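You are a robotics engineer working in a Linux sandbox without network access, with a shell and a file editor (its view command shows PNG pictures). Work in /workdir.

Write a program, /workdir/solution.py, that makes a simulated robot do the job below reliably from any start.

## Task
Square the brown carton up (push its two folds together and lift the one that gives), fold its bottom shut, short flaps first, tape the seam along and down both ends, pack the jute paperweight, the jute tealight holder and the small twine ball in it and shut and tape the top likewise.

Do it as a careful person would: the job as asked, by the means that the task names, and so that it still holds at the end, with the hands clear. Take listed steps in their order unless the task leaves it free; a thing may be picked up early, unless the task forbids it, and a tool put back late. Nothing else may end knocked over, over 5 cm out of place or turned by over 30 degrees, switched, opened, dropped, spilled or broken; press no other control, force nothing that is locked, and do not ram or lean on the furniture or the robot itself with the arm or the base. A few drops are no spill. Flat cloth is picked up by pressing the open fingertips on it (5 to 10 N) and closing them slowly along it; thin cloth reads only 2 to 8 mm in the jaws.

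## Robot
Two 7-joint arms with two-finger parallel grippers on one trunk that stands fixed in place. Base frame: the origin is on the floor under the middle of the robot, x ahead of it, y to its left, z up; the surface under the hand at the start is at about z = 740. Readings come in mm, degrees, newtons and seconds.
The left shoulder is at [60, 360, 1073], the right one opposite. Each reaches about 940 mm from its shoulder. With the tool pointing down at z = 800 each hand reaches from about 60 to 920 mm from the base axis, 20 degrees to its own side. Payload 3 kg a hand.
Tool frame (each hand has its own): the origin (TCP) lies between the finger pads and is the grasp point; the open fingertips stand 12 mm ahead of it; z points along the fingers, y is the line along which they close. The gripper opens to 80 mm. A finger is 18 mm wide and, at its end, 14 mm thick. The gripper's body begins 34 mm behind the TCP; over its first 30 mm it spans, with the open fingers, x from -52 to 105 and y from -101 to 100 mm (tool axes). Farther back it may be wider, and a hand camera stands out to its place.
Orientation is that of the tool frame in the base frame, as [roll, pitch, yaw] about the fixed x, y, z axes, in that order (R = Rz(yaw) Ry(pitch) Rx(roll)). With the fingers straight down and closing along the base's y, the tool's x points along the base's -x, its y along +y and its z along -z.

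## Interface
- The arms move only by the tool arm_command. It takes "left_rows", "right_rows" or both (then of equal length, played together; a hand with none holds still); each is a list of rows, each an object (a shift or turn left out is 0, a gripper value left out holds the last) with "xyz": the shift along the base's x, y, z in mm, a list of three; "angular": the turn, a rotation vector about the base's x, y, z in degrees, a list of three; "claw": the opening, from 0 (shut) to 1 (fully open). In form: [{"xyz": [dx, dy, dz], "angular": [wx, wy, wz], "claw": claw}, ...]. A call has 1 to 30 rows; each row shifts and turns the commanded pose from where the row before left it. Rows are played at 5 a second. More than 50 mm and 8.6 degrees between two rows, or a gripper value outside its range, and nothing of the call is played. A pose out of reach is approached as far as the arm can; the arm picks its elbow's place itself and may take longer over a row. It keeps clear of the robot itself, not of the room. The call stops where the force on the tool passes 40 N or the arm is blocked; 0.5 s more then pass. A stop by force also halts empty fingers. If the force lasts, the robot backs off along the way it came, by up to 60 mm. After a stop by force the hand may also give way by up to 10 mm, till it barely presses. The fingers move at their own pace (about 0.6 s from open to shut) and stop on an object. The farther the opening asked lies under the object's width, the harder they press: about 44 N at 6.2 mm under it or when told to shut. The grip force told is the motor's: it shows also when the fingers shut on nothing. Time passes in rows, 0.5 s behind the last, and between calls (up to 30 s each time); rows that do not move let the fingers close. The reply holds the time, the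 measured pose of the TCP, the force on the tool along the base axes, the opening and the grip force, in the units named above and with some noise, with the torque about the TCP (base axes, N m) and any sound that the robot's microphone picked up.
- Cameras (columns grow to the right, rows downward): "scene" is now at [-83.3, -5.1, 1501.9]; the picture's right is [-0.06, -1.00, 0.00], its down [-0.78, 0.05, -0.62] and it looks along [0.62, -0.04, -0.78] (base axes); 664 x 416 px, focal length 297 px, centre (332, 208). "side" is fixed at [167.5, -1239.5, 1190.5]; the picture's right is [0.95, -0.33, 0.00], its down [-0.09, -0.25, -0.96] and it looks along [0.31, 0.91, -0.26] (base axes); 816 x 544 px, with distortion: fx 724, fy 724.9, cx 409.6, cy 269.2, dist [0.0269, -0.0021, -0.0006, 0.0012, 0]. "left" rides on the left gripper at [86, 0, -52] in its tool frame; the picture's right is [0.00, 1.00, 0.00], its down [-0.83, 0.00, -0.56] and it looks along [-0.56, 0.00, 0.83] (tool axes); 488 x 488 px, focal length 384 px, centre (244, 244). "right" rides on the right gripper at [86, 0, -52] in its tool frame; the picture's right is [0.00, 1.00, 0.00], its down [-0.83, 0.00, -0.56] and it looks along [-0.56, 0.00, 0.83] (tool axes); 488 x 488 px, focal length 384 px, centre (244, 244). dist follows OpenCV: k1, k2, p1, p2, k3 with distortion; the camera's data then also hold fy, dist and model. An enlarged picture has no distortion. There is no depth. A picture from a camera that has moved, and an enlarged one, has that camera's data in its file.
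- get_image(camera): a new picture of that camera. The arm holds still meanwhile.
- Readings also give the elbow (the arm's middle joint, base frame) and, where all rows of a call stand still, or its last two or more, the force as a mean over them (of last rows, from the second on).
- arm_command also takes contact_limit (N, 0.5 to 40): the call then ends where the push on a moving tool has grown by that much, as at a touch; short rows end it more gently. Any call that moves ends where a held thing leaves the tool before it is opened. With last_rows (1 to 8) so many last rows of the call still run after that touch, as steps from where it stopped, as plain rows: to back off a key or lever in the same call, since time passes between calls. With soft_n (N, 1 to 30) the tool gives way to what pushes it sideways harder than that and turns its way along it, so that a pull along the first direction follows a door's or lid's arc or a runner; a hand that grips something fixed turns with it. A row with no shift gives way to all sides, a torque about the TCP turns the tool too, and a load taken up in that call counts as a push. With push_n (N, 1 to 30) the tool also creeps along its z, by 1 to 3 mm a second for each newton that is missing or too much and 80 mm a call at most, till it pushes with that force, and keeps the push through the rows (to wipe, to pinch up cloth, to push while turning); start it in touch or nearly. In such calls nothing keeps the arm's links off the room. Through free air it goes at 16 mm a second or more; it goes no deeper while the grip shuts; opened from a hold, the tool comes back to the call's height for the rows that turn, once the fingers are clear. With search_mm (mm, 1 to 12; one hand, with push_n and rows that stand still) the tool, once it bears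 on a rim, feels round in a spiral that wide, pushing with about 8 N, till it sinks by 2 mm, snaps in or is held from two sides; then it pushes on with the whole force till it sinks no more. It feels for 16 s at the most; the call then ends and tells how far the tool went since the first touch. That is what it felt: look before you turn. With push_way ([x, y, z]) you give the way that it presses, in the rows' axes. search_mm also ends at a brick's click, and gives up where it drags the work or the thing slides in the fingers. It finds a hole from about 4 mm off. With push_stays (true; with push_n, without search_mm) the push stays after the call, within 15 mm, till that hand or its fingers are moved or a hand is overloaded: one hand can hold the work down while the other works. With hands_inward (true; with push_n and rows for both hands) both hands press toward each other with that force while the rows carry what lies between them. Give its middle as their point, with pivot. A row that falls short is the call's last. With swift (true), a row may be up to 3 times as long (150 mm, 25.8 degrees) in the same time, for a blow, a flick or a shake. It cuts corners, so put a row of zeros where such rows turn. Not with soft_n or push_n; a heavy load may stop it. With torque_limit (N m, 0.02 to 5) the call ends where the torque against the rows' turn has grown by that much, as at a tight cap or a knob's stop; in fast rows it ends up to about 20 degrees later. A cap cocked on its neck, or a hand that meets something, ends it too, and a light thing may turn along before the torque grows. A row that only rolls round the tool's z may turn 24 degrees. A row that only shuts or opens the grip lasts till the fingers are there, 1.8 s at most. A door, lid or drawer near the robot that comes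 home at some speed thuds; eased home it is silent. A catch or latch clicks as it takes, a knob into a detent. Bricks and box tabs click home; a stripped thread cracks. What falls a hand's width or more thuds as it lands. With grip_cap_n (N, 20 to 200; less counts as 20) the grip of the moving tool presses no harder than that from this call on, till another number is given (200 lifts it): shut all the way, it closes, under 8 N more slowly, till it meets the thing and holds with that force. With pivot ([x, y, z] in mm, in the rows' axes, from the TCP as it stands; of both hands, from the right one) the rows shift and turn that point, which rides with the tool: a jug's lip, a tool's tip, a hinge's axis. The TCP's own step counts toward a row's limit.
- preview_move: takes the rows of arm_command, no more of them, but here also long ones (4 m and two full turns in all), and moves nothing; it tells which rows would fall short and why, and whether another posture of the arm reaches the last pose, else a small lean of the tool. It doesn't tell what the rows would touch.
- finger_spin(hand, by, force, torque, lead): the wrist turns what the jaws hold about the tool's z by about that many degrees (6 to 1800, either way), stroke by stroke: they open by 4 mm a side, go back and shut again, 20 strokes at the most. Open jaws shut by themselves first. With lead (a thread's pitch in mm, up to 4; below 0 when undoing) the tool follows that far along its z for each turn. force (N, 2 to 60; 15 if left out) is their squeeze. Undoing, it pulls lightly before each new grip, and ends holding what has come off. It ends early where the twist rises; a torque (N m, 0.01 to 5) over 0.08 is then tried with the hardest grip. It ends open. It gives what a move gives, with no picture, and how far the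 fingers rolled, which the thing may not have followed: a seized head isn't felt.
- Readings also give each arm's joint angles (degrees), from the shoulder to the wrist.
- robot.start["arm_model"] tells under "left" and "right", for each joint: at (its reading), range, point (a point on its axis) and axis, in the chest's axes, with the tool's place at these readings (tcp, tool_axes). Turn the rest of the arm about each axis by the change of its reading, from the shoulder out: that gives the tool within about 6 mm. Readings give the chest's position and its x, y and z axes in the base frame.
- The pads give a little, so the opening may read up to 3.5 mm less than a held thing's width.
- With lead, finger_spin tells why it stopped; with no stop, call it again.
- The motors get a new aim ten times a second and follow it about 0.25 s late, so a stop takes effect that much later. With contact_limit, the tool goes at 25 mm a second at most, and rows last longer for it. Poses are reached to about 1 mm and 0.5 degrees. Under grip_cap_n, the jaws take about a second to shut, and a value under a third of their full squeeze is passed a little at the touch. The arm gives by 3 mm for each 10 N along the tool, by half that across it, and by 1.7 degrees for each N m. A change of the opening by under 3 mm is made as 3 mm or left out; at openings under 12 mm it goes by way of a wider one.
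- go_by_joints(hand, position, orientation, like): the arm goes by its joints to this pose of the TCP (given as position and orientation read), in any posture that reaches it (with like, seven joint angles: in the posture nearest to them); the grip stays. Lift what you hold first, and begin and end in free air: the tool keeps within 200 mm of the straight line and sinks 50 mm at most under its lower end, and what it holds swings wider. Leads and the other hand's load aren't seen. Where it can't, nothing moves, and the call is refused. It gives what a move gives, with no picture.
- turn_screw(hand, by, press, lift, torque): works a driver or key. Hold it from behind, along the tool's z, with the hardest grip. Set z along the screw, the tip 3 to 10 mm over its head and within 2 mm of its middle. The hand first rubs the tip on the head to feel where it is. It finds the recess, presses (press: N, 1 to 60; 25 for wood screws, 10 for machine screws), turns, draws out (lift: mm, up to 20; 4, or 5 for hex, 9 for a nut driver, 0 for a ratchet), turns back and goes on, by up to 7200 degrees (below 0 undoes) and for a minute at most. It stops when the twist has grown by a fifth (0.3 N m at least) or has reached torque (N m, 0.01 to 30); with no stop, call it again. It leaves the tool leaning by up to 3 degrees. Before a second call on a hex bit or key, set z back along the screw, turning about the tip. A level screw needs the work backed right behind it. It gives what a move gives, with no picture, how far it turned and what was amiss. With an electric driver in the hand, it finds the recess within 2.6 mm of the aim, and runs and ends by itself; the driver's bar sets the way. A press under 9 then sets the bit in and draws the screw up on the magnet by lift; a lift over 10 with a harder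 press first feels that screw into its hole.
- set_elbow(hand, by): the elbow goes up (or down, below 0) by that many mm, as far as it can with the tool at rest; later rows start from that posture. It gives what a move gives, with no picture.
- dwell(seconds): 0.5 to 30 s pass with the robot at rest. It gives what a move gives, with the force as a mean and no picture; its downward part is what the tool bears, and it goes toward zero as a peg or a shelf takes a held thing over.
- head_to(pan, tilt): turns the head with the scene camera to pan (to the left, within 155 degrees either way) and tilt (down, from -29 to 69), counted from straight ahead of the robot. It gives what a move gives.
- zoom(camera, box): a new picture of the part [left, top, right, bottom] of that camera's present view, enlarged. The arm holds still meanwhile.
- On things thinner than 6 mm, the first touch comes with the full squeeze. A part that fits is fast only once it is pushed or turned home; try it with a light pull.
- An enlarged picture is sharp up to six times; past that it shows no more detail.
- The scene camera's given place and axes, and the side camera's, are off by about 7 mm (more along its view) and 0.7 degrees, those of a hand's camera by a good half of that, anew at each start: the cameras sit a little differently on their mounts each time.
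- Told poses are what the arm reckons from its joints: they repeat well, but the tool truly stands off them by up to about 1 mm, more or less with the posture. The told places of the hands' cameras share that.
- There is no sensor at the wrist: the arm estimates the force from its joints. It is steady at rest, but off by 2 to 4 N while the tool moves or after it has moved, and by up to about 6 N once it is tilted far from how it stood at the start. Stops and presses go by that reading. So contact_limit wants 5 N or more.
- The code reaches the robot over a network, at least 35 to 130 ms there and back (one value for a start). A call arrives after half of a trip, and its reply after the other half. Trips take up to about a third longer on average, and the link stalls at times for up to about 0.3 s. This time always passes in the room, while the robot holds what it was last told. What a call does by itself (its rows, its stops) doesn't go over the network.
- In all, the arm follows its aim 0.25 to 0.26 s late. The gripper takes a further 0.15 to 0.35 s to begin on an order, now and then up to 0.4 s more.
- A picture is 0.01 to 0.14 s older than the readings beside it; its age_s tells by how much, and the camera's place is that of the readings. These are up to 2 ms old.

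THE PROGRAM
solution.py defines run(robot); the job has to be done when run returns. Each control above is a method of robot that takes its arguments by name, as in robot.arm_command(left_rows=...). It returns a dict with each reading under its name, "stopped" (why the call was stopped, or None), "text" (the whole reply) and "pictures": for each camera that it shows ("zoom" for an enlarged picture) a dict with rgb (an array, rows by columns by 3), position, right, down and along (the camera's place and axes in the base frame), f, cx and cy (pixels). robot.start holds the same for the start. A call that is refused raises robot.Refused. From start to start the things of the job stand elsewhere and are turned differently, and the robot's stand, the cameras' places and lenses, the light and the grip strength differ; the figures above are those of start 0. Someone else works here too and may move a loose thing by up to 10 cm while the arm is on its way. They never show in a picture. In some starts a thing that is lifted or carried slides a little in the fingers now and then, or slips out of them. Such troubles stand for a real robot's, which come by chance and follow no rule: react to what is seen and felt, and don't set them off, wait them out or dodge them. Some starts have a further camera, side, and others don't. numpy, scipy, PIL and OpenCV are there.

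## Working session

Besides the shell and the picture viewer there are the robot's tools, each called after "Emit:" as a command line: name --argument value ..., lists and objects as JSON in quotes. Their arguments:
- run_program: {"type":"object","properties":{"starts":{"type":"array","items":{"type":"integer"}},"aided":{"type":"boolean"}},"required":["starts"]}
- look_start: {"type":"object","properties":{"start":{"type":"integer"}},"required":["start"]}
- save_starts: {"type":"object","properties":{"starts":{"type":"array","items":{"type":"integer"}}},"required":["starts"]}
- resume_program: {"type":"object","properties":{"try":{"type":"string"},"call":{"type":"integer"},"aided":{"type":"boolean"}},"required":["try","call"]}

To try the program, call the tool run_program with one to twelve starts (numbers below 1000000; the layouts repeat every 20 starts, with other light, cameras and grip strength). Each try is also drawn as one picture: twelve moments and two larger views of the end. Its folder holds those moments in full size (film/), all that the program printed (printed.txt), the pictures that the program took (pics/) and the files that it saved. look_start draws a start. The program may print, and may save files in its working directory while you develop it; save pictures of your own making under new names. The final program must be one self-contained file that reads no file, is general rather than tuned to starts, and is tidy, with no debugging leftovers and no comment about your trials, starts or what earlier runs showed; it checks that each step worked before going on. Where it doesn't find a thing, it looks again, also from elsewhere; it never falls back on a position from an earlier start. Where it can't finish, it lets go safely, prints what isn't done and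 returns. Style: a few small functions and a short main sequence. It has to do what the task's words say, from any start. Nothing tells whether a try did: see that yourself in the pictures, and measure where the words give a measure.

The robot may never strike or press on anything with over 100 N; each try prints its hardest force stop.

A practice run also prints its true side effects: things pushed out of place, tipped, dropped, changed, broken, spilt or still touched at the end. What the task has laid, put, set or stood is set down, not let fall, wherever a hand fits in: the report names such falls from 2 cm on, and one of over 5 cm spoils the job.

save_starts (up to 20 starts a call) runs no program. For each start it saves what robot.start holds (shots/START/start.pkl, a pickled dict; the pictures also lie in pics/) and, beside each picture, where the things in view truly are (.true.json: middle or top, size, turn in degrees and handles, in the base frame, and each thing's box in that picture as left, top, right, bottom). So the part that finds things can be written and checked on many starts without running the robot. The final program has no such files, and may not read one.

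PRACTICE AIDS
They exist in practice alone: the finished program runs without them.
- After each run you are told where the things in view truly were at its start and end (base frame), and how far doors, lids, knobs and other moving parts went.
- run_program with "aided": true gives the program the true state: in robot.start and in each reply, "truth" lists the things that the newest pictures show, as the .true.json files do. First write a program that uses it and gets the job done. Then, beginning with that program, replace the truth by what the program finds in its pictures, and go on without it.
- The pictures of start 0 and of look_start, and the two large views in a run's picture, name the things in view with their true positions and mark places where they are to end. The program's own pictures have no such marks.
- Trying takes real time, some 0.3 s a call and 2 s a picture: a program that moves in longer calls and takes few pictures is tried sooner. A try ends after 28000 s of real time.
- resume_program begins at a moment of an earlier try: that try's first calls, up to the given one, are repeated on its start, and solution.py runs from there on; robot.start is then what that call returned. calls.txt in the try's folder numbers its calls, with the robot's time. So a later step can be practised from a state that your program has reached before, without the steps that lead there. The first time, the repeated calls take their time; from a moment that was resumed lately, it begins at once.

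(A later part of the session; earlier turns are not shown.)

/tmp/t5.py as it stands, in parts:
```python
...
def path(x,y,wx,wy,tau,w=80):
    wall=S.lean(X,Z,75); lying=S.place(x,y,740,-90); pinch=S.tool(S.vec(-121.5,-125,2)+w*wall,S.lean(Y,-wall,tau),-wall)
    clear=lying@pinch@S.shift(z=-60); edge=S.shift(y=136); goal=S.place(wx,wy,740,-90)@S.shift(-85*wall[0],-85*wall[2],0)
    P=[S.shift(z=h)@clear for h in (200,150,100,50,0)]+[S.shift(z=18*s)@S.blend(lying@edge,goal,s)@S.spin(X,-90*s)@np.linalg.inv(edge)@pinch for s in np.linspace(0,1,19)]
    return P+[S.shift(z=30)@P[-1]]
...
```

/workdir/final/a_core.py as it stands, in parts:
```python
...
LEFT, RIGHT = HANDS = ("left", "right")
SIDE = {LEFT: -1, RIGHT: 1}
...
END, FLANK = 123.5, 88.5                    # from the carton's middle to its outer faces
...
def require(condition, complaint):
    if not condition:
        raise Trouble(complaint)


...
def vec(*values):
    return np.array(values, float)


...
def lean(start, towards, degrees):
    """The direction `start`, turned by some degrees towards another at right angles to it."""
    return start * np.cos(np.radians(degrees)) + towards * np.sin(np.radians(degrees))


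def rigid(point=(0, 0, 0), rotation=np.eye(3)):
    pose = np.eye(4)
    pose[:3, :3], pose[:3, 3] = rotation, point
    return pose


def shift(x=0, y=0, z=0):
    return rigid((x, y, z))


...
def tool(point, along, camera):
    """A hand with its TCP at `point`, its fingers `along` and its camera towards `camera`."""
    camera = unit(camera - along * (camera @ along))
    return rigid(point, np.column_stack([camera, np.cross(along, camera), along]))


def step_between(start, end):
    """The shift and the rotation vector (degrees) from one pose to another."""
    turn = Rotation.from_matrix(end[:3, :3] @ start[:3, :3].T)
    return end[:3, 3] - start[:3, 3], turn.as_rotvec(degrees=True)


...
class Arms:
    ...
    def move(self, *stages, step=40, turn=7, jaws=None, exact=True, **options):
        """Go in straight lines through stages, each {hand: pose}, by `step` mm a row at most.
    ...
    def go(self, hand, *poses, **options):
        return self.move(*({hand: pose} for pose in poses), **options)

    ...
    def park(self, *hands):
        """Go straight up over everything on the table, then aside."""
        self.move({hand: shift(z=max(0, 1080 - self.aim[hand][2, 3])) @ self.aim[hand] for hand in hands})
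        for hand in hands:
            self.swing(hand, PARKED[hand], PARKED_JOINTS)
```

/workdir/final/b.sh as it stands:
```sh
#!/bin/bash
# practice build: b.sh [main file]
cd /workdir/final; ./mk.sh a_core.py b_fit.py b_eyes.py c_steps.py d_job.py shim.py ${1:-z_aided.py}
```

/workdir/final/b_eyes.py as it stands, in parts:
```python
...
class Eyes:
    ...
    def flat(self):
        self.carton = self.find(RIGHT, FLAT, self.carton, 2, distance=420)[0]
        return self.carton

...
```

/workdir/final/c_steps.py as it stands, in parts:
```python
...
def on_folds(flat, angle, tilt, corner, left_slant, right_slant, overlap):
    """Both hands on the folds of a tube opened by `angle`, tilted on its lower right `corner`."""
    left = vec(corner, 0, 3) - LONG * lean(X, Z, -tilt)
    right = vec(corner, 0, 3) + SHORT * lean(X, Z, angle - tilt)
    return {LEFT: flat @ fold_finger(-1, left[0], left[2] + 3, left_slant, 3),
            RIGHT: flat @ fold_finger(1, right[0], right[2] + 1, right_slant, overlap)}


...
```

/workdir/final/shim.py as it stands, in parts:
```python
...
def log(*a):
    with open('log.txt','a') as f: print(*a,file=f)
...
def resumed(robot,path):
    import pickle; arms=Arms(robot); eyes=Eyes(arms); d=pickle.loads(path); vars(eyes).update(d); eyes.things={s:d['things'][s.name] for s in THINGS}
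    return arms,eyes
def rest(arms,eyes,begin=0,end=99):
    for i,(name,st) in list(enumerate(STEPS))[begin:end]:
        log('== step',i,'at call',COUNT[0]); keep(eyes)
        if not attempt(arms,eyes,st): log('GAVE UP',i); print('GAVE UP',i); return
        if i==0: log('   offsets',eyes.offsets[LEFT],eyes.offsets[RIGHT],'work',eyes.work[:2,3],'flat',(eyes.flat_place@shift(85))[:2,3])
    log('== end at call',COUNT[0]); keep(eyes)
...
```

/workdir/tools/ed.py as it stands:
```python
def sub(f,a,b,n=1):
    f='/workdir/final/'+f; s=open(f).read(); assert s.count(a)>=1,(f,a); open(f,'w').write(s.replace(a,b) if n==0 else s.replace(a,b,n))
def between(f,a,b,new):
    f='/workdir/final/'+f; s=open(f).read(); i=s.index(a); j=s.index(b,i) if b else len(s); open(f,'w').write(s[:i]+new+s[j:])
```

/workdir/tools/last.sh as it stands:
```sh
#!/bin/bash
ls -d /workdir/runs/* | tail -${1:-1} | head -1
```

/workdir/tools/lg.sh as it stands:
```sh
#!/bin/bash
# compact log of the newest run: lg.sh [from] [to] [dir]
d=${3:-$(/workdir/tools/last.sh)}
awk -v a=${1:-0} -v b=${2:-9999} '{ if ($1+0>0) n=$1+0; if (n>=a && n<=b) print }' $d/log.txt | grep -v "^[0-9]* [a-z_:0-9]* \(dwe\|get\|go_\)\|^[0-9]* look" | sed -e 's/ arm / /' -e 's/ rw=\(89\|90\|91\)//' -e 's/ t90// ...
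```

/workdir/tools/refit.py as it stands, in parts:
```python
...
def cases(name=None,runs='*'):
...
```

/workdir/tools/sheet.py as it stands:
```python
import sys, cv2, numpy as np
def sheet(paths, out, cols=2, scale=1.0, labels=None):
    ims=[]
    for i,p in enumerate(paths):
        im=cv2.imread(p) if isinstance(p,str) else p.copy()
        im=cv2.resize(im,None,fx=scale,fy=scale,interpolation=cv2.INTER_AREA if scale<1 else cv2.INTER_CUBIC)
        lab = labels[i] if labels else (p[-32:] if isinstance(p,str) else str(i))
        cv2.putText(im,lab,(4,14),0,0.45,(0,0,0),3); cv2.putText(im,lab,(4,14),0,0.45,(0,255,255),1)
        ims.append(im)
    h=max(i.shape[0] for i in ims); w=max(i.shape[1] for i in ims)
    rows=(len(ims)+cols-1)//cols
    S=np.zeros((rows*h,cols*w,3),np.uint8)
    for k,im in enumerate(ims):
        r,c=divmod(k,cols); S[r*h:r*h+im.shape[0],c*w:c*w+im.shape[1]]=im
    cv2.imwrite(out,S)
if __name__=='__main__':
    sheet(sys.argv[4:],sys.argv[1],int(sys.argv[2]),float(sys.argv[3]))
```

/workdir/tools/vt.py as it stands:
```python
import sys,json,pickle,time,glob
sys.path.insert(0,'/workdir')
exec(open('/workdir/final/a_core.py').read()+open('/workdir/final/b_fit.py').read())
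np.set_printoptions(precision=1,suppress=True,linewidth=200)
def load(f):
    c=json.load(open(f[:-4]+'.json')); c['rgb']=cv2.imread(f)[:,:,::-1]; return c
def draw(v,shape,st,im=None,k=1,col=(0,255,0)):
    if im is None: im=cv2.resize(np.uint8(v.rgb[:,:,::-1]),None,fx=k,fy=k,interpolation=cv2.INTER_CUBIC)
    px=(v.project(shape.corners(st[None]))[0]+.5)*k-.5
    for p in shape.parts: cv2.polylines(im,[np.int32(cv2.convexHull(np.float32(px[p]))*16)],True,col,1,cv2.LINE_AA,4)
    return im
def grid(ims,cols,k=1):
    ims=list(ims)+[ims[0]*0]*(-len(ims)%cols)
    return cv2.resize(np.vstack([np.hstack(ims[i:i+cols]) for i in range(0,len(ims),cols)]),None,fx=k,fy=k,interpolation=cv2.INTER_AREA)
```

```bash
cd /workdir && grep "==\|offs" runs/052_start[3-6]/log.txt | cut -c1-140; cat > tools/res.sh <<'E'
#!/bin/bash
# res.sh RUN CALL [body file]: builds a main that resumes with eyes_CALL.pkl; body defaults to rest(arms,eyes,$STEP,$END)
cd /workdir; python3 - "$@" <<'P'
import sys,os
run,call,body=sys.argv[1:4]
b=open(f'runs/{run}/eyes_{call}.pkl','rb').read()
body=open(body).read() if os.path.exists(body) else '    '+body+'\n'
open('final/z_res.py','w').write(f'\n\ndef run(robot):\n    arms,eyes=resumed(robot,{b!r})\n'+body)
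P
final/b.sh z_res.py
E
chmod +x tools/res.sh; cat > /tmp/body.py <<'E'
    lying, wall = eyes.lying(), lean(X, Z, eyes.angle)
    def pv(T,tag):
        m,t=step_between(arms.aim[LEFT],T); n=8
        r=robot.preview_move(left_rows=[{'xyz':(m/n).tolist(),'angular':(t/n).tolist()}]*n); log(tag,T[:3,3],r['text'][:420].replace('\n',' | '))
    for slant in (15,25,35,45):
        pinch = tool(vec(-121.5, -125, 2) + 90 * wall, lean(Y, -wall, slant), -wall)
        clear = lying @ pinch @ shift(z=-50)
        pv(shift(z=200)@clear,'hover %d'%slant); pv(clear,'clear %d'%slant)
E
tools/res.sh 052_start3 $(grep "== step 2" runs/052_start3/log.txt | awk '{print $6}') /tmp/body.py
```

```text
runs/052_start3/log.txt:== step 0 at call 1
runs/052_start3/log.txt:   offsets [-1.   4.9  0.5] [ 0.1 -1.8 -1.1] work [ 385. -170.] flat [ 415.  -321.6]
runs/052_start3/log.txt:== step 1 at call 43
runs/052_start3/log.txt:== step 2 at call 112
runs/052_start4/log.txt:== step 0 at call 1
runs/052_start4/log.txt:   offsets [ 2.1  3.4 -3. ] [-2.1  1.9  6.7] work [ 455.8 -203.5] flat [ 475.8 -271.9]
runs/052_start4/log.txt:== step 1 at call 43
runs/052_start4/log.txt:== step 2 at call 111
runs/052_start5/log.txt:== step 0 at call 1
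runs/052_start5/log.txt:   offsets [-1.7 -0.9 -1.1] [-2.8 -2.6 -2.9] work [ 584.  -165.5] flat [ 567.  -291.8]
runs/052_start5/log.txt:== step 1 at call 43
runs/052_start5/log.txt:== step 2 at call 112
runs/052_start6/log.txt:== step 0 at call 1
runs/052_start6/log.txt:   offsets [-1.1  1.3 -2.3] [ 2.6  0.9 -3.2] work [ 385. -271.] flat [ 375.  -283.1]
runs/052_start6/log.txt:== step 1 at call 43
runs/052_start6/log.txt:== step 2 at call 136
```

Emit:
resume_program --try "052_start3" --call 112 --aided true

```text
start 3: the program ran to its end; ended at 202 s after 12 calls; force stops 0; side effects: none; picture: runs/053_start3/film.png
truly, at the start (base frame, mm): brown carton middle [470.0, -240.0, 742.0], turned -90.0 degrees; jute paperweight middle [505.0, 95.0, 765.0], turned -153.0 degrees; brown carton inside top [425.0, -240.0, 828.0], turned -90.0 degrees; jute tealight holder middle [459.0, 184.0, 769.0], turned -153.0 degrees; small twine ball middle [551.0, 6.0, 770.0], turned -153.0 degrees; brown carton back wall middle [470.0, -410.0, 752.0], turned to 178.0 degrees (shut 90.0, open 0.0); brown carton back bottom flap middle [376.0, -410.0, 752.0], turned to 0.0 degrees (shut 90.0, open 0.0); brown carton right wall middle [470.0, -445.0, 745.0], turned to 2.0 degrees (shut 90.0, open 0.0); brown carton right bottom flap middle [380.0, -445.0, 745.0], turned to -0.0 degrees (shut 90.0, open 0.0); brown carton back top flap middle [564.0, -410.0, 752.0], turned to 0.0 degrees (shut 90.0, open 0.0); project board middle [505.0, 95.0, 744.0], turned -153.0 degrees; brown carton front bottom flap middle [376.0, -240.0, 742.0], turned to 0.0 degrees (shut 90.0, open 0.0); brown carton right top flap middle [560.0, -445.0, 745.0], turned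 to -0.0 degrees (shut 90.0, open 0.0); brown carton left wall middle [470.0, -205.0, 749.0], turned to 2.0 degrees (shut 90.0, open 0.0); brown carton left bottom flap middle [380.0, -205.0, 749.0], turned to 0.0 degrees (shut 90.0, open 0.0); brown carton front top flap middle [564.0, -240.0, 742.0], turned to 0.0 degrees (shut 90.0, open 0.0)
truly, at the end (base frame, mm): brown carton middle [426.0, -357.0, 742.0], turned -88.0 degrees; jute paperweight middle [505.0, 95.0, 765.0], turned -153.0 degrees; brown carton inside top [381.0, -358.0, 828.0], turned -88.0 degrees; jute tealight holder middle [459.0, 184.0, 769.0], turned -153.0 degrees; small twine ball middle [551.0, 6.0, 770.0], turned -153.0 degrees; brown carton back bottom flap middle [333.0, -392.0, 912.0], turned to 0.3 degrees (shut 90.0, open 0.0); brown carton right bottom flap middle [341.0, -498.0, 827.0], turned to -0.0 degrees (shut 90.0, open 0.0); brown carton back wall middle [427.0, -388.0, 912.0], turned to 100.9 degrees (shut 90.0, open 0.0); brown carton right wall middle [431.0, -494.0, 827.0], turned to 79.1 degrees (shut 90.0, open 0.0); brown carton back top flap middle [521.0, -385.0, 912.0], turned to 0.0 degrees (shut 90.0, open 0.0); brown carton right top flap middle [521.0, -491.0, 827.0], turned to -0.0 degrees (shut 90.0, open 0.0); red tape gun middle [500.0, -629.0, 769.0], turned 0.0 degrees; brown carton left bottom flap middle [332.0, -254.0, 828.0], turned to 0.0 degrees (shut 90.0, open 0.0); brown carton left wall middle [421.0, -251.0, 828.0], turned to 79.1 degrees (shut 90.0, open 0.0); brown carton left top flap middle [511.0, -247.0, 828.0], turned to 0.0 degrees (shut 90.0, open 0.0); brown carton front bottom flap middle [332.0, -360.0, 742.0], turned to 0.1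 degrees (shut 90.0, open 0.0)
truly, parts that move: brown carton back wall turns from 90 (shut) to 0 (open) degrees: 178 at the start, 51.5 to 178 on the way, 100.9 at the end; brown carton back bottom flap turns from 90 (shut) to 0 (open) degrees: 0 at the start, 0 to 0.3 on the way, 0.3 at the end; brown carton right wall turns from 90 (shut) to 0 (open) degrees: 2 at the start, 2 to 128.5 on the way, 79.1 at the end; brown carton right bottom flap turns from 90 (shut) to 0 (open) degrees: -0 at the start, -0 to -0 on the way, -0 at the end; brown carton back top flap turns from 90 (shut) to 0 (open) degrees: 0 at the start, 0 to 0 on the way, 0 at the end; brown carton front bottom flap turns from 90 (shut) to 0 (open) degrees: 0 at the start, 0 to 0.1 on the way, 0.1 at the end; brown carton right top flap turns from 90 (shut) to 0 (open) degrees: -0 at the start, -0 to -0 on the way, -0 at the end; brown carton left wall turns from 90 (shut) to 0 (open) degrees: 2 at the start, 2 to 128.5 on the way, 79.1 at the end
```

```bash
cd /workdir && grep "hover\|clear" $(tools/last.sh)/log.txt | cut -c1-460; tail -1 $(tools/last.sh)/joints.txt
```

```text
hover 15 [ 249.2 -255.3 1043. ] left hand would fall short: row 6, 7, 8 (row 6: the arm would meet the other arm; short by 4.0 mm and 2.0 degrees; no clear posture reaches the last pose from here)
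clear 15 [ 249.2 -255.3  843. ] left hand would fall short: row 5, 6, 7, 8 (row 5: the arm would meet the other arm; short by 24.0 mm and 6.0 degrees; no clear posture reaches the last pose from here; it does with the tool turned by [-6.0, 25.0, -16.0] degrees about the base axes)
hover 25 [ 252.2 -256.8 1051. ] left hand would fall short: row 7, 8 (row 7: the arm would meet the other arm; short by 14.0 mm and 7.0 degrees; no clear posture reaches the last pose from here; it does with the tool turned by [-10.0, 24.0, -15.0] degrees about the base axes)
clear 25 [ 252.2 -256.8  851. ] left hand would fall short: row 5, 6, 7, 8 (row 5: the arm would meet the other arm; short by 11.0 mm and 3.0 degrees; no clear posture reaches the last pose from here)
hover 35 [ 256.6 -258.1 1058.4] left hand would fall short: row 8 (row 8: the arm would meet the other arm; short by 20.0 mm and 9.0 degrees; no clear posture reaches the last pose from here; it does with the tool turned by [-17.0, 4.0, -24.0] degrees about the base axes)
clear 35 [ 256.6 -258.1  858.4] left hand would fall short: row 6, 7, 8 (row 6: the arm would meet the other arm; short by 37.0 mm and 8.0 degrees; no clear posture reaches the last pose from here; it does with the tool turned by [-17.0, 4.0, -24.0] degrees about the base axes)
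hover 45 [ 262.2 -259.3 1065. ] every row is in reach
clear 45 [ 262.2 -259.3  865. ] left hand would fall short: row 6, 7, 8 (row 6: the arm would meet the other arm; short by 13.0 mm and 3.0 degrees; no clear posture reaches the last pose from here; it does with the tool turned by [-21.0, 3.0, -21.0] degrees about the base axes)
4 [48.9, 42.7, 33.6, 41.9, -22.1, 103.7, 11.1] [-15.3, -33.5, -22.1, 147.5, -13.3, 64.5, -28.3]
```

```bash
cd /workdir
python3 - <<'E'
exec(open('/workdir/tools/ed.py').read())
between('c_steps.py','    arms.move({hand: rigid(SIDE[hand] * 30 * flat','    eyes.lying()\n    require(eyes.angle > 55','''    arms.go(LEFT, rigid(40 * Z - 30 * flat[:3, 0]) @ arms.aim[LEFT])
    arms.park(LEFT)
    arms.go(RIGHT, on_folds(flat, 84, 0, 120, 0, 0, 24)[RIGHT], step=8)
    arms.go(RIGHT, rigid(40 * Z + 30 * flat[:3, 0]) @ arms.aim[RIGHT])
    arms.park(RIGHT)
    eyes.carton, eyes.angle = flat, 75
''')
E
final/b.sh
```

```text
(no output)
```

Emit:
run_program --starts '[5,3]' --aided true

```text
start 5: the program ran to its end; ended at 271 s after 158 calls; force stops 0; side effects: none; picture: runs/054_start5/film.png
truly, at the start (base frame, mm): brown carton middle [637.0, -209.0, 742.0], turned -89.0 degrees; jute paperweight middle [703.0, 113.0, 765.0], turned -158.0 degrees; brown carton inside top [592.0, -210.0, 828.0], turned -89.0 degrees; jute tealight holder middle [666.0, 206.0, 769.0], turned -158.0 degrees; small twine ball middle [741.0, 21.0, 770.0], turned -158.0 degrees; project board middle [703.0, 113.0, 744.0], turned -158.0 degrees; brown carton back bottom flap middle [546.0, -381.0, 752.0], turned to 0.0 degrees (shut 90.0, open 0.0); brown carton back wall middle [640.0, -379.0, 752.0], turned to 178.0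 degrees (shut 90.0, open 0.0); brown carton front bottom flap middle [543.0, -211.0, 742.0], turned to 0.0 degrees (shut 90.0, open 0.0); brown carton left bottom flap middle [546.0, -176.0, 749.0], turned to 0.0 degrees (shut 90.0, open 0.0); brown carton right bottom flap middle [550.0, -416.0, 745.0], turned to -0.0 degrees (shut 90.0, open 0.0); brown carton left wall middle [636.0, -174.0, 749.0], turned to 2.0 degrees (shut 90.0, open 0.0); brown carton back top flap middle [733.0, -377.0, 752.0], turned to 0.0 degrees (shut 90.0, open 0.0); brown carton front top flap middle [730.0, -208.0, 742.0], turned to 0.0 degrees (shut 90.0, open 0.0); brown carton left top flap middle [726.0, -173.0, 749.0], turned to 0.0 degrees (shut 90.0, open 0.0)
truly, at the end (base frame, mm): brown carton middle [568.0, -242.0, 742.0], turned -89.0 degrees; jute paperweight middle [703.0, 113.0, 765.0], turned -158.0 degrees; brown carton inside top [523.0, -243.0, 828.0], turned -89.0 degrees; jute tealight holder middle [666.0, 206.0, 769.0], turned -158.0 degrees; small twine ball middle [741.0, 21.0, 770.0], turned -158.0 degrees; brown carton right bottom flap middle [479.0, -377.0, 827.0], turned to -0.0 degrees (shut 90.0, open 0.0); brown carton back bottom flap middle [474.0, -268.0, 914.0], turned to 0.1 degrees (shut 90.0, open 0.0); brown carton right wall middle [569.0, -377.0, 828.0], turned to 81.6 degrees (shut 90.0, open 0.0); brown carton back wall middle [568.0, -267.0, 914.0], turned to 98.4 degrees (shut 90.0, open 0.0)
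truly, parts that move: brown carton back bottom flap turns from 90 (shut) to 0 (open) degrees: 0 at the start, 0 to 0.1 on the way, 0.1 at the end; brown carton back wall turns from 90 (shut) to 0 (open) degrees: 178 at the start, 50.3 to 178 on the way, 98.4 at the end; brown carton front bottom flap turns from 90 (shut) to 0 (open) degrees: 0 at the start, 0 to 0 on the way, 0 at the end; brown carton left bottom flap turns from 90 (shut) to 0 (open) degrees: 0 at the start, 0 to 0 on the way, 0 at the end; brown carton right bottom flap turns from 90 (shut) to 0 (open) degrees: -0 at the start, -0 to -0 on the way, -0 at the end; brown carton left wall turns from 90 (shut) to 0 (open) degrees: 2 at the start, 2 to 129.7 on the way, 81.6 at the end; brown carton back top flap turns from 90 (shut) to 0 (open) degrees: 0 at the start, 0 to 0 on the way, 0 at the end; brown carton front top flap turns from 90 (shut) to 0 (open) degrees: 0 at the start, 0 to 0.1 on the way, 0.1 at the end
Trouble: a move was refused (it found no way there; nothing moved).
Trouble: a move was refused (it found no way there; nothing moved).
Trouble: a move was refused (it found no way there; nothing moved).
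GAVE UP 2

start 3: the program ran to its end; ended at 905 s after 488 calls; force stops 1, the hardest at 44 N; side effects: tape gun on the floor; picture: runs/054_start3/film.png
truly, at the start (base frame, mm): brown carton middle [470.0, -240.0, 742.0], turned -90.0 degrees; jute paperweight middle [505.0, 95.0, 765.0], turned -153.0 degrees; brown carton inside top [425.0, -240.0, 828.0], turned -90.0 degrees; jute tealight holder middle [459.0, 184.0, 769.0], turned -153.0 degrees; small twine ball middle [551.0, 6.0, 770.0], turned -153.0 degrees; brown carton back wall middle [470.0, -410.0, 752.0], turned to 178.0 degrees (shut 90.0, open 0.0); brown carton back bottom flap middle [376.0, -410.0, 752.0], turned to 0.0 degrees (shut 90.0, open 0.0); brown carton right wall middle [470.0, -445.0, 745.0], turned to 2.0 degrees (shut 90.0, open 0.0); brown carton right bottom flap middle [380.0, -445.0, 745.0], turned to -0.0 degrees (shut 90.0, open 0.0); brown carton back top flap middle [564.0, -410.0, 752.0], turned to 0.0 degrees (shut 90.0, open 0.0); project board middle [505.0, 95.0, 744.0], turned -153.0 degrees; brown carton front bottom flap middle [376.0, -240.0, 742.0], turned to 0.0 degrees (shut 90.0, open 0.0); brown carton right top flap middle [560.0, -445.0, 745.0], turned to -0.0 degrees (shut 90.0, open 0.0); brown carton left wall middle [470.0, -205.0, 749.0], turned to 2.0 degrees (shut 90.0, open 0.0); brown carton left bottom flap middle [380.0, -205.0, 749.0], turned to 0.0 degrees (shut 90.0, open 0.0); brown carton front top flap middle [564.0, -240.0, 742.0], turned to 0.0 degrees (shut 90.0, open 0.0)
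truly, at the end (base frame, mm): brown carton middle [483.0, -173.0, 792.0], turned -91.0 degrees; jute paperweight middle [420.0, -90.0, 763.0], turned -180.0 degrees; brown carton inside top [396.0, -172.0, 748.0], turned -91.0 degrees; jute tealight holder middle [422.0, -261.0, 767.0], turned 178.0 degrees; small twine ball middle [417.0, -173.0, 764.0], turned -180.0 degrees; brown carton right wall middle [394.0, -294.0, 792.0], turned to 89.6 degrees (shut 90.0, open 0.0); lining kit tray middle [610.0, 608.0, 758.0], turned -90.0 degrees; brown carton right top flap middle [395.0, -251.0, 839.0], turned to 90.0 degrees (shut 90.0, open 0.0)
truly, parts that move: brown carton back wall turns from 90 (shut) to 0 (open) degrees: 178 at the start, 52 to 178 on the way, 90.4 at the end; brown carton back bottom flap turns from 90 (shut) to 0 (open) degrees: 0 at the start, -0.5 to 90.3 on the way, 90 at the end; brown carton right wall turns from 90 (shut) to 0 (open) degrees: 2 at the start, 2 to 128 on the way, 89.6 at the end; brown carton right bottom flap turns from 90 (shut) to 0 (open) degrees: -0 at the start, -0.1 to 128.3 on the way, 89.7 at the end; brown carton back top flap turns from 90 (shut) to 0 (open) degrees: 0 at the start, 0 to 90.3 on the way, 90.3 at the end; brown carton front bottom flap turns from 90 (shut) to 0 (open) degrees: 0 at the start, 0 to 90.3 on the way, 90 at the end; brown carton right top flap turns from 90 (shut) to 0 (open) degrees: -0 at the start, -1.9 to 125.7 on the way, 90 at the end; brown carton left wall turns from 90 (shut) to 0 (open) degrees: 2 at the start, 2 to 128 on the way, 89.6 at the end
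Trouble: the arm was stopped (stopped in row 13 (left hand): the force on the tool passed its limit at 44 N (the readings are from after the stop); the commanded pose is now the measured one).
Trouble: the right hand met nothing to press on.
Trouble: the tape gun was not found.
Trouble: the tape gun was not found.
GAVE UP 13
```

```bash
cd /workdir && grep "==\|TROU\|pressed\|fit" runs/054_start3/log.txt | tail -n +20 | cut -c1-130; n=$(grep -n "force on the t" runs/054_start3/log.txt | head -1 | cut -d: -f1); sed -n "$((n-8)),$((n))p" runs/054_start3/log.txt | cut -c1-200
```

```text
   fit opened carton 0.62 [ 423. -248.  743.  -92.   78.] err [-0.8  5.5  3.1  0.  -0.1]
   pressed 17.4
== step 3 at call 117
   fit open carton 0.65 [ 390. -171.  925.  -90.   79.] err [ 0.4  2.1 -1.9 -0.1  1.1]
== step 4 at call 128
   fit open carton 0.75 [ 387. -169.  929.  -90.   90.] err [ 1.8 -0.1  1.5 -0.7  0.4]
== step 5 at call 159
   fit folded carton 0.54 [ 389. -158.  927.  -90.   59.] err [  2.1   2.2   0.1  -0.4 -11.1]
   pressed 7.0
   fit tape gun 0.79 [ 641. -680.  766.   -0.    0.] err 
   pressed 14.3
   pressed 7.6
   pressed 23.7
== step 6 at call 225
   fit folded carton 0.66 [ 390. -152.  928.  -90.   82.] err [ 2.   2.   0.7 -0.1 12.4]
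== step 7 at call 239
   fit open carton 0.74 [ 392. -170.  844.  -91.   90.] err [ 3.5 -2.1  0.5 -0.2  1.1]
   fit jute paperweight 0.78 [504.  97. 754.  27.   0.] err [-1.   2.1  5.  -0.2  0. ]
   pressed 10.9
== step 8 at call 260
   fit open carton 0.72 [ 392. -169.  844.  -91.   90.] err [ 3.9 -1.9  0.5 -0.4  1.1]
== step 9 at call 268
   fit open carton 0.73 [ 392. -169.  846.  -91.   90.] err [ 3.2 -3.4  2.3 -0.2  1.1]
   fit jute tealight holder 0.87 [460. 186. 754.  27.   0.] err [0.7 1.6 5.  0.  0. ]
   fit jute tealight holder 0.85 [458. 186. 754.  27.   0.] err [-0.7  1.6  5.   0.   0. ]
   pressed 11.8
== step 10 at call 292
   fit open carton 0.74 [ 393. -174.  846.  -91.   90.] err [ 3.5 -3.1  2.2 -0.4  1.1]
TROUBLE the arm was stopped (stopped in row 13 (left hand): the force on the tool passed its limit at 44 N (the readings are from 
   fit open carton 0.70 [ 394. -176.  848.  -91.   90.] err [ 3.6 -1.4  4.3  0.   1.1]
== step 11 at call 315
   fit open carton 0.72 [ 394. -176.  847.  -91.   90.] err [ 4.  -2.6  4.   0.1  1.1]
   fit small twine ball 0.51 [554.   5. 744.  27.   0.] err [ 3.4 -0.8 -5.   0.   0. ]
   fit small twine ball 0.53 [553.   8. 744.  27.   0.] err [ 2.4  2.3 -5.   0.   0. ]
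   pressed 14.9
== step 12 at call 336
   fit open carton 0.76 [ 394. -176.  848.  -91.   90.] err [ 4.  -2.6  4.2  0.2  1.1]
== step 13 at call 367
   fit folded carton 0.62 [ 397. -175.  840.  -91.   53.] err [  2.   -0.   -3.1   0.1 -17.3]
   pressed 7.7
   fit tape gun 0.79 [ 642. -682.  766.   -0.    0.] err 
   pressed 13.9
   pressed 7.9
TROUBLE the right hand met nothing to press on
   fit folded carton 0.76 [ 398. -171.  843.  -91.   83.] err [ 1.9  0.2 -0.9  0.2 13.3]
   pressed 7.5
   fit tape gun 0.05 [ 699. -572.  766.   -0.    0.] err 
   fit tape gun 0.17 [ 866. -496.  770.   20.    0.] err 
   fit tape gun 0.18 [ 815. -499.  770.    1.    0.] err 
   fit tape gun 0.23 [ 563. -877.  770.    2.    0.] err 
TROUBLE the tape gun was not found
   fit folded carton 0.76 [ 398. -171.  842.  -91.   83.] err [ 2.   0.2 -1.1  0.3 12.6]
   pressed 7.5
   fit tape gun 0.05 [ 683. -589.  772.  -10.    0.] err 
   fit tape gun 0.17 [ 865. -493.  770.   20.    0.] err 
   fit tape gun 0.18 [ 817. -496.  770.    3.    0.] err 
   fit tape gun 0.22 [ 563. -877.  770.    2.    0.] err 
TROUBLE the tape gun was not found
291 pack:862 arm L[414 -190 775] F[1 -1 2] w61.9 | pap[414 -90 764] tea[413 -189 766]
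292 pack:863 arm L[413 -169 1009] F[-2 -1 -1] w61.9 | pap[414 -90 764] tea[413 -189 766]
== step 10 at call 292
293 look:359 arm L[387 -169 1160] F[0 0 1] w80.1 | pap[414 -90 764] tea[413 -189 766]
294 look:360 dwe L[387 -169 1160] F[1 0 1] w80.1 R[350 -600 1080] F[-3 0 -1] w40.0 | pap[414 -90 764] tea[413 -189 766]
295 view:352 get | pap[414 -90 764] tea[413 -189 766] C[476 -174 792] y-91 t90
   fit open carton 0.74 [ 393. -174.  846.  -91.   90.] err [ 3.5 -3.1  2.2 -0.4  1.1]
296 push_aside:870 arm L[413 -175 819] F[-1 0 2] w0.0 | pap[414 -90 764] tea[413 -189 766] C[476 -174 792] y-91 t90
297 push_aside:871 arm L[417 -156 796] F[1 0 6] w10.1 | pap[415 -93 763] tea[415 -202 766] C[477 -178 792] y-91 t90 STOP stopped in row 13 (left hand): the force on the tool passed its limit at 44 N (
```

```bash
cd /workdir && tools/lg.sh 159 222 runs/054_start3 | grep -v fit | cut -c1-150; echo; tools/lg.sh 385 412 runs/054_start3 | cut -c1-170
```

```text
159 fold_long_flaps:676 L[387 -130 1072] F[-1 -2 0] w75.9 | bbf=51 Fbf=51 lbf=88 rbf=88 C[300 -159 876] y-90
== step 5 at call 159
163 hold_shut:727 L[378 -169 1209] F[0 0 0] w0.0 
165 hold_shut:730 L[322 -126 1004] F[0 -3 1] w0.0 
167 hold_shut:732 L[329 -127 945] F[-1 -2 10] w0.0 | bbf=51 Fbf=85 C[302 -159 876] y-90
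168 hold_shut:733 L[329 -128 942] F[-1 0 11] w0.0 | bbf=51 C[302 -159 876] y-90
169 hold_shut:733 L[330 -128 941] F[-2 0 15] w0.0 
170 hold_shut:733 L[330 -128 941] F[-2 0 17] w0.0 
   pressed 7.0
174 take_gun:707 R[459 -647 923] F[-2 -1 2] w44.0 
175 take_gun:708 R[459 -647 853] F[-1 1 0] w44.0 
176 take_gun:709 R[460 -647 777] F[-2 -1 0] w44.0 
177 take_gun:710 R[459 -647 773] F[-2 0 0] w44.0 
178 take_gun:711 R[459 -647 773] F[-2 0 0] w22.1 
180 take_gun:714 R[459 -647 923] F[-3 0 -7] w22.1 
181 roll:739 R[392 5 1060] F[-4 -1 -5] w22.1 
183 roll:739 R[393 -2 1059] F[-3 -3 -5] w22.1 
185 press:744 R[393 -7 1060] F[-3 -4 -6] w22.1 
186 press:744 R[393 -12 1059] F[-2 -2 -6] w22.1 
187 press:744 R[393 -15 1060] F[-2 1 -6] w22.1 
   pressed 14.3
188 roll:739 R[393 -16 1107] F[0 1 -7] w22.1 
189 roll:739 R[404 -35 1185] F[-2 -1 -7] w22.1 
191 roll:739 R[392 -35 1130] F[-2 -3 -3] w22.1 | bbf=87 C[302 -159 876] y-90
192 lay_tape:755 R[392 -35 1128] F[-1 -2 -2] w22.1 | C[302 -159 876] y-90
193 lay_tape:755 R[392 -35 1126] F[-2 -2 1] w22.1 | C[302 -159 876] y-90 HEARD rip
194 lay_tape:755 R[393 -35 1126] F[-3 -2 8] w22.1 | C[302 -159 876] y-90
   pressed 7.6
195 roll:739 R[392 -267 1126] F[-1 -3 6] w22.1 | C[301 -159 876] y-90 HEARD rip, rip, rip, rip
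196 roll:739 R[393 -275 1126] F[-2 -2 6] w22.1 | C[301 -159 876] y-90
197 roll:739 R[391 -408 1073] F[-1 -2 -6] w22.1 
199 press:744 R[391 -404 1074] F[-1 -1 -4] w22.1 
200 press:744 R[391 -400 1073] F[-2 -4 -6] w22.1 
201 press:744 R[391 -399 1074] F[-1 -5 -6] w22.1 
202 press:744 R[391 -398 1073] F[-2 -5 -6] w22.4 
203 press:744 R[391 -396 1073] F[-2 -5 -7] w22.4 
204 press:744 R[392 -395 1074] F[-2 -5 -7] w22.7 
205 press:744 R[391 -394 1074] F[-1 -5 -7] w22.7 
206 press:744 R[391 -392 1073] F[-1 -6 -7] w23.0 
207 press:744 R[390 -391 1074] F[-2 -6 -6] w23.0 
208 press:744 R[391 -390 1074] F[-2 -6 -6] w23.2 
209 press:744 R[391 -389 1073] F[-2 -5 -6] w23.5 
210 press:744 R[391 -388 1073] F[-2 -5 -5] w23.5 
211 press:744 R[391 -387 1074] F[-2 -4 -5] w23.5 
212 press:744 R[391 -386 1074] F[-1 -5 -5] w23.8 
213 press:744 R[390 -385 1073] F[-1 -5 -6] w23.8 
   pressed 23.7
214 roll:739 R[390 -385 1027] F[-4 -5 -3] w23.0 | C[301 -152 876] y-90 HEARD snap, rip, snap
215 roll:739 R[389 -455 1027] F[-2 -2 -5] w23.0 | C[301 -152 876] y-90
216 roll:739 R[389 -469 1215] F[-2 -2 -7] w23.0 
217 put_gun_back:719 R[459 -647 808] F[-2 -1 -5] w22.4 
218 put_gun_back:719 R[459 -647 795] F[-3 0 -4] w22.4 
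219 put_gun_back:720 R[460 -647 776] F[0 -1 -2] w22.1 
220 put_gun_back:721 R[459 -647 774] F[0 -1 1] w44.0 
221 put_gun_back:722 R[459 -647 1083] F[-2 2 1] w44.0 

385 take_gun:710 R[460 -648 773] F[-1 -2 2] w44.0 | Ftf=51 pap[419 -93 763] tea[421 -264 767] twi[416 -177 764] C[482 -177 792] y-91
386 take_gun:711 R[459 -647 773] F[-1 -1 2] w22.1 
388 take_gun:714 R[460 -647 923] F[0 -1 -4] w22.1 
389 roll:739 R[403 -1 1024] F[0 -2 -6] w22.1 
390 roll:739 R[402 -11 976] F[-1 -1 -4] w22.1 
392 roll:739 R[403 -18 976] F[-2 -1 -6] w22.1 
394 press:744 R[402 -23 976] F[-1 -2 -5] w22.1 
395 press:744 R[402 -28 976] F[-1 -2 -4] w22.1 
396 press:744 R[402 -31 976] F[-3 0 -5] w22.1 
   pressed 13.9
397 roll:739 R[402 -32 1024] F[-1 -1 -5] w22.1 
398 roll:739 R[414 -51 1102] F[-3 -2 -5] w22.1 
400 roll:739 R[401 -52 1048] F[-2 -3 -3] w22.1 | Ftf=86 pap[419 -93 763] tea[421 -264 767] twi[416 -177 764] C[482 -177 792] y-91
401 lay_tape:755 R[402 -51 1045] F[-2 -2 -2] w22.1 | Ftf=88 pap[419 -93 763] tea[421 -264 767] twi[416 -177 764] C[482 -177 792] y-91
402 lay_tape:755 R[402 -51 1043] F[-1 -3 -1] w22.1 | pap[419 -93 763] tea[421 -264 767] twi[416 -177 764] C[482 -177 792] y-91
403 lay_tape:755 R[402 -51 1042] F[-2 -3 2] w22.1 | pap[419 -93 763] tea[421 -264 767] twi[416 -177 764] C[482 -177 792] y-91 HEARD rip
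404 lay_tape:755 R[401 -51 1042] F[-2 -3 5] w22.1 | pap[419 -93 763] tea[421 -264 767] twi[416 -177 764] C[482 -177 792] y-91
   pressed 7.9
405 roll:739 R[398 -277 1043] F[-1 0 6] w22.1 | pap[419 -93 763] tea[421 -264 767] twi[416 -177 764] C[482 -177 792] y-91 HEARD rip, rip, rip, rip, rip
406 roll:739 R[398 -292 1042] F[-3 0 6] w22.1 | pap[419 -93 763] tea[421 -264 767] twi[416 -177 764] C[482 -177 792] y-91 HEARD rip
407 roll:739 R[396 -424 990] F[-2 -3 -5] w22.1 | pap[419 -93 763] tea[421 -264 767] twi[416 -177 764] C[482 -177 792] y-91
409 press:744 R[397 -420 990] F[-2 -4 -5] w22.1 
410 press:744 R[397 -416 990] F[-3 -5 -4] w22.1 
411 press:744 R[397 -413 990] F[-2 -7 -5] w22.4 
412 press:744 R[396 -411 990] F[-2 -6 -4] w22.7 
```

```bash
cd /workdir && for r in 049_start1 051_start2; do grep " press:\|pressed" runs/$r/log.txt | grep -v dwe | grep "R\[\|pressed" | awk -F'|' '{print $1}' | sed 's/press:[0-9]* arm //' | tail -n +5 | tr '\n' ';' | cut -c1-1300; echo; done; ls runs/054_start3; tail -3 runs/054_start3/calls.txt; sed -n '/412 /,/let_go/p' runs/054_start3/log.txt | tail -4 | cut -c1-100; python3 tools/sheet.py view/a.png 3 0.62 runs/054_start3/film/*.png
```

```text
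174 R[390 -1 1060] F[1 3 -4] w22.1 ;175 R[390 -5 1060] F[1 5 -3] w22.1 ;176 R[390 -7 1060] F[1 6 -2] w22.1 ;   pressed 12.7;   pressed 7.2;188 R[385 -397 1074] F[3 2 -3] w22.1 ;189 R[385 -393 1074] F[2 0 -3] w22.1 ;190 R[385 -391 1074] F[2 -2 -3] w22.1 ;191 R[385 -390 1074] F[2 -2 -2] w22.1 ;192 R[385 -389 1074] F[2 -3 -2] w22.1 ;193 R[385 -389 1074] F[2 -3 -2] w22.1 ;   pressed 14.0;   pressed 12.4;   pressed 11.5;   pressed 15.5;   pressed 5.5;352 R[396 -30 975] F[2 2 -2] w22.1 ;353 R[396 -34 976] F[2 4 -2] w22.1 ;354 R[396 -36 976] F[1 6 -3] w22.1 ;355 R[396 -36 976] F[1 6 -3] w22.1 ;   pressed 13.2;   pressed 7.4;366 R[387 -427 989] F[2 0 -4] w22.1 ;367 R[386 -423 989] F[2 0 -3] w22.1 ;368 R[387 -420 989] F[1 -3 -2] w22.1 ;369 R[387 -418 989] F[1 -3 -2] w22.1 ;370 R[387 -418 990] F[1 -3 -2] w22.1 ;371 R[387 -417 989] F[1 -3 -3] w22.4 ;372 R[387 -417 989] F[1 -3 -3] w22.4 ;   pressed 16.3;

   pressed 18.2;   pressed 5.0;202 R[390 -3 1059] F[-2 2 -4] w22.0 ;203 R[390 -8 1060] F[-3 4 -5] w22.0 ;204 R[390 -11 1060] F[-2 6 -5] w22.0 ;   pressed 14.9;   pressed 10.8;218 R[385 -400 1074] F[-3 2 -3] w22.0 ;219 R[385 -395 1073] F[-3 -2 -4] w22.0 ;220 R[385 -394 1074] F[-2 -2 -5] w22.0 ;   pressed 12.0;   pressed 11.4;

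calls.txt
eyes_1.pkl
eyes_117.pkl
eyes_128.pkl
eyes_159.pkl
eyes_225.pkl
eyes_239.pkl
eyes_260.pkl
eyes_268.pkl
eyes_292.pkl
eyes_315.pkl
eyes_336.pkl
eyes_367.pkl
eyes_43.pkl
eyes_92.pkl
film
film.png
fits.txt
joints.txt
log.txt
pics
printed.txt
solution.py
486 900.5 s arm_command
487 902.2 s arm_command
488 905.0 s go_by_joints
415 press:744 arm R[396 -403 990] F[-2 -6 -4] w23.5 | pap[419 -93 763] tea[421 -264 767] twi[416 -17
416 press:744 arm R[397 -400 990] F[-4 -6 -5] w24.1 | pap[419 -93 763] tea[421 -264 767] twi[416 -17
TROUBLE the right hand met nothing to press on
417 let_go:895 dwe L[340 -144 857] F[0 -3 16] w0.0 R[397 -400 990] F[-4 -6 -4] w24.1 | pap[419 -93 7
```

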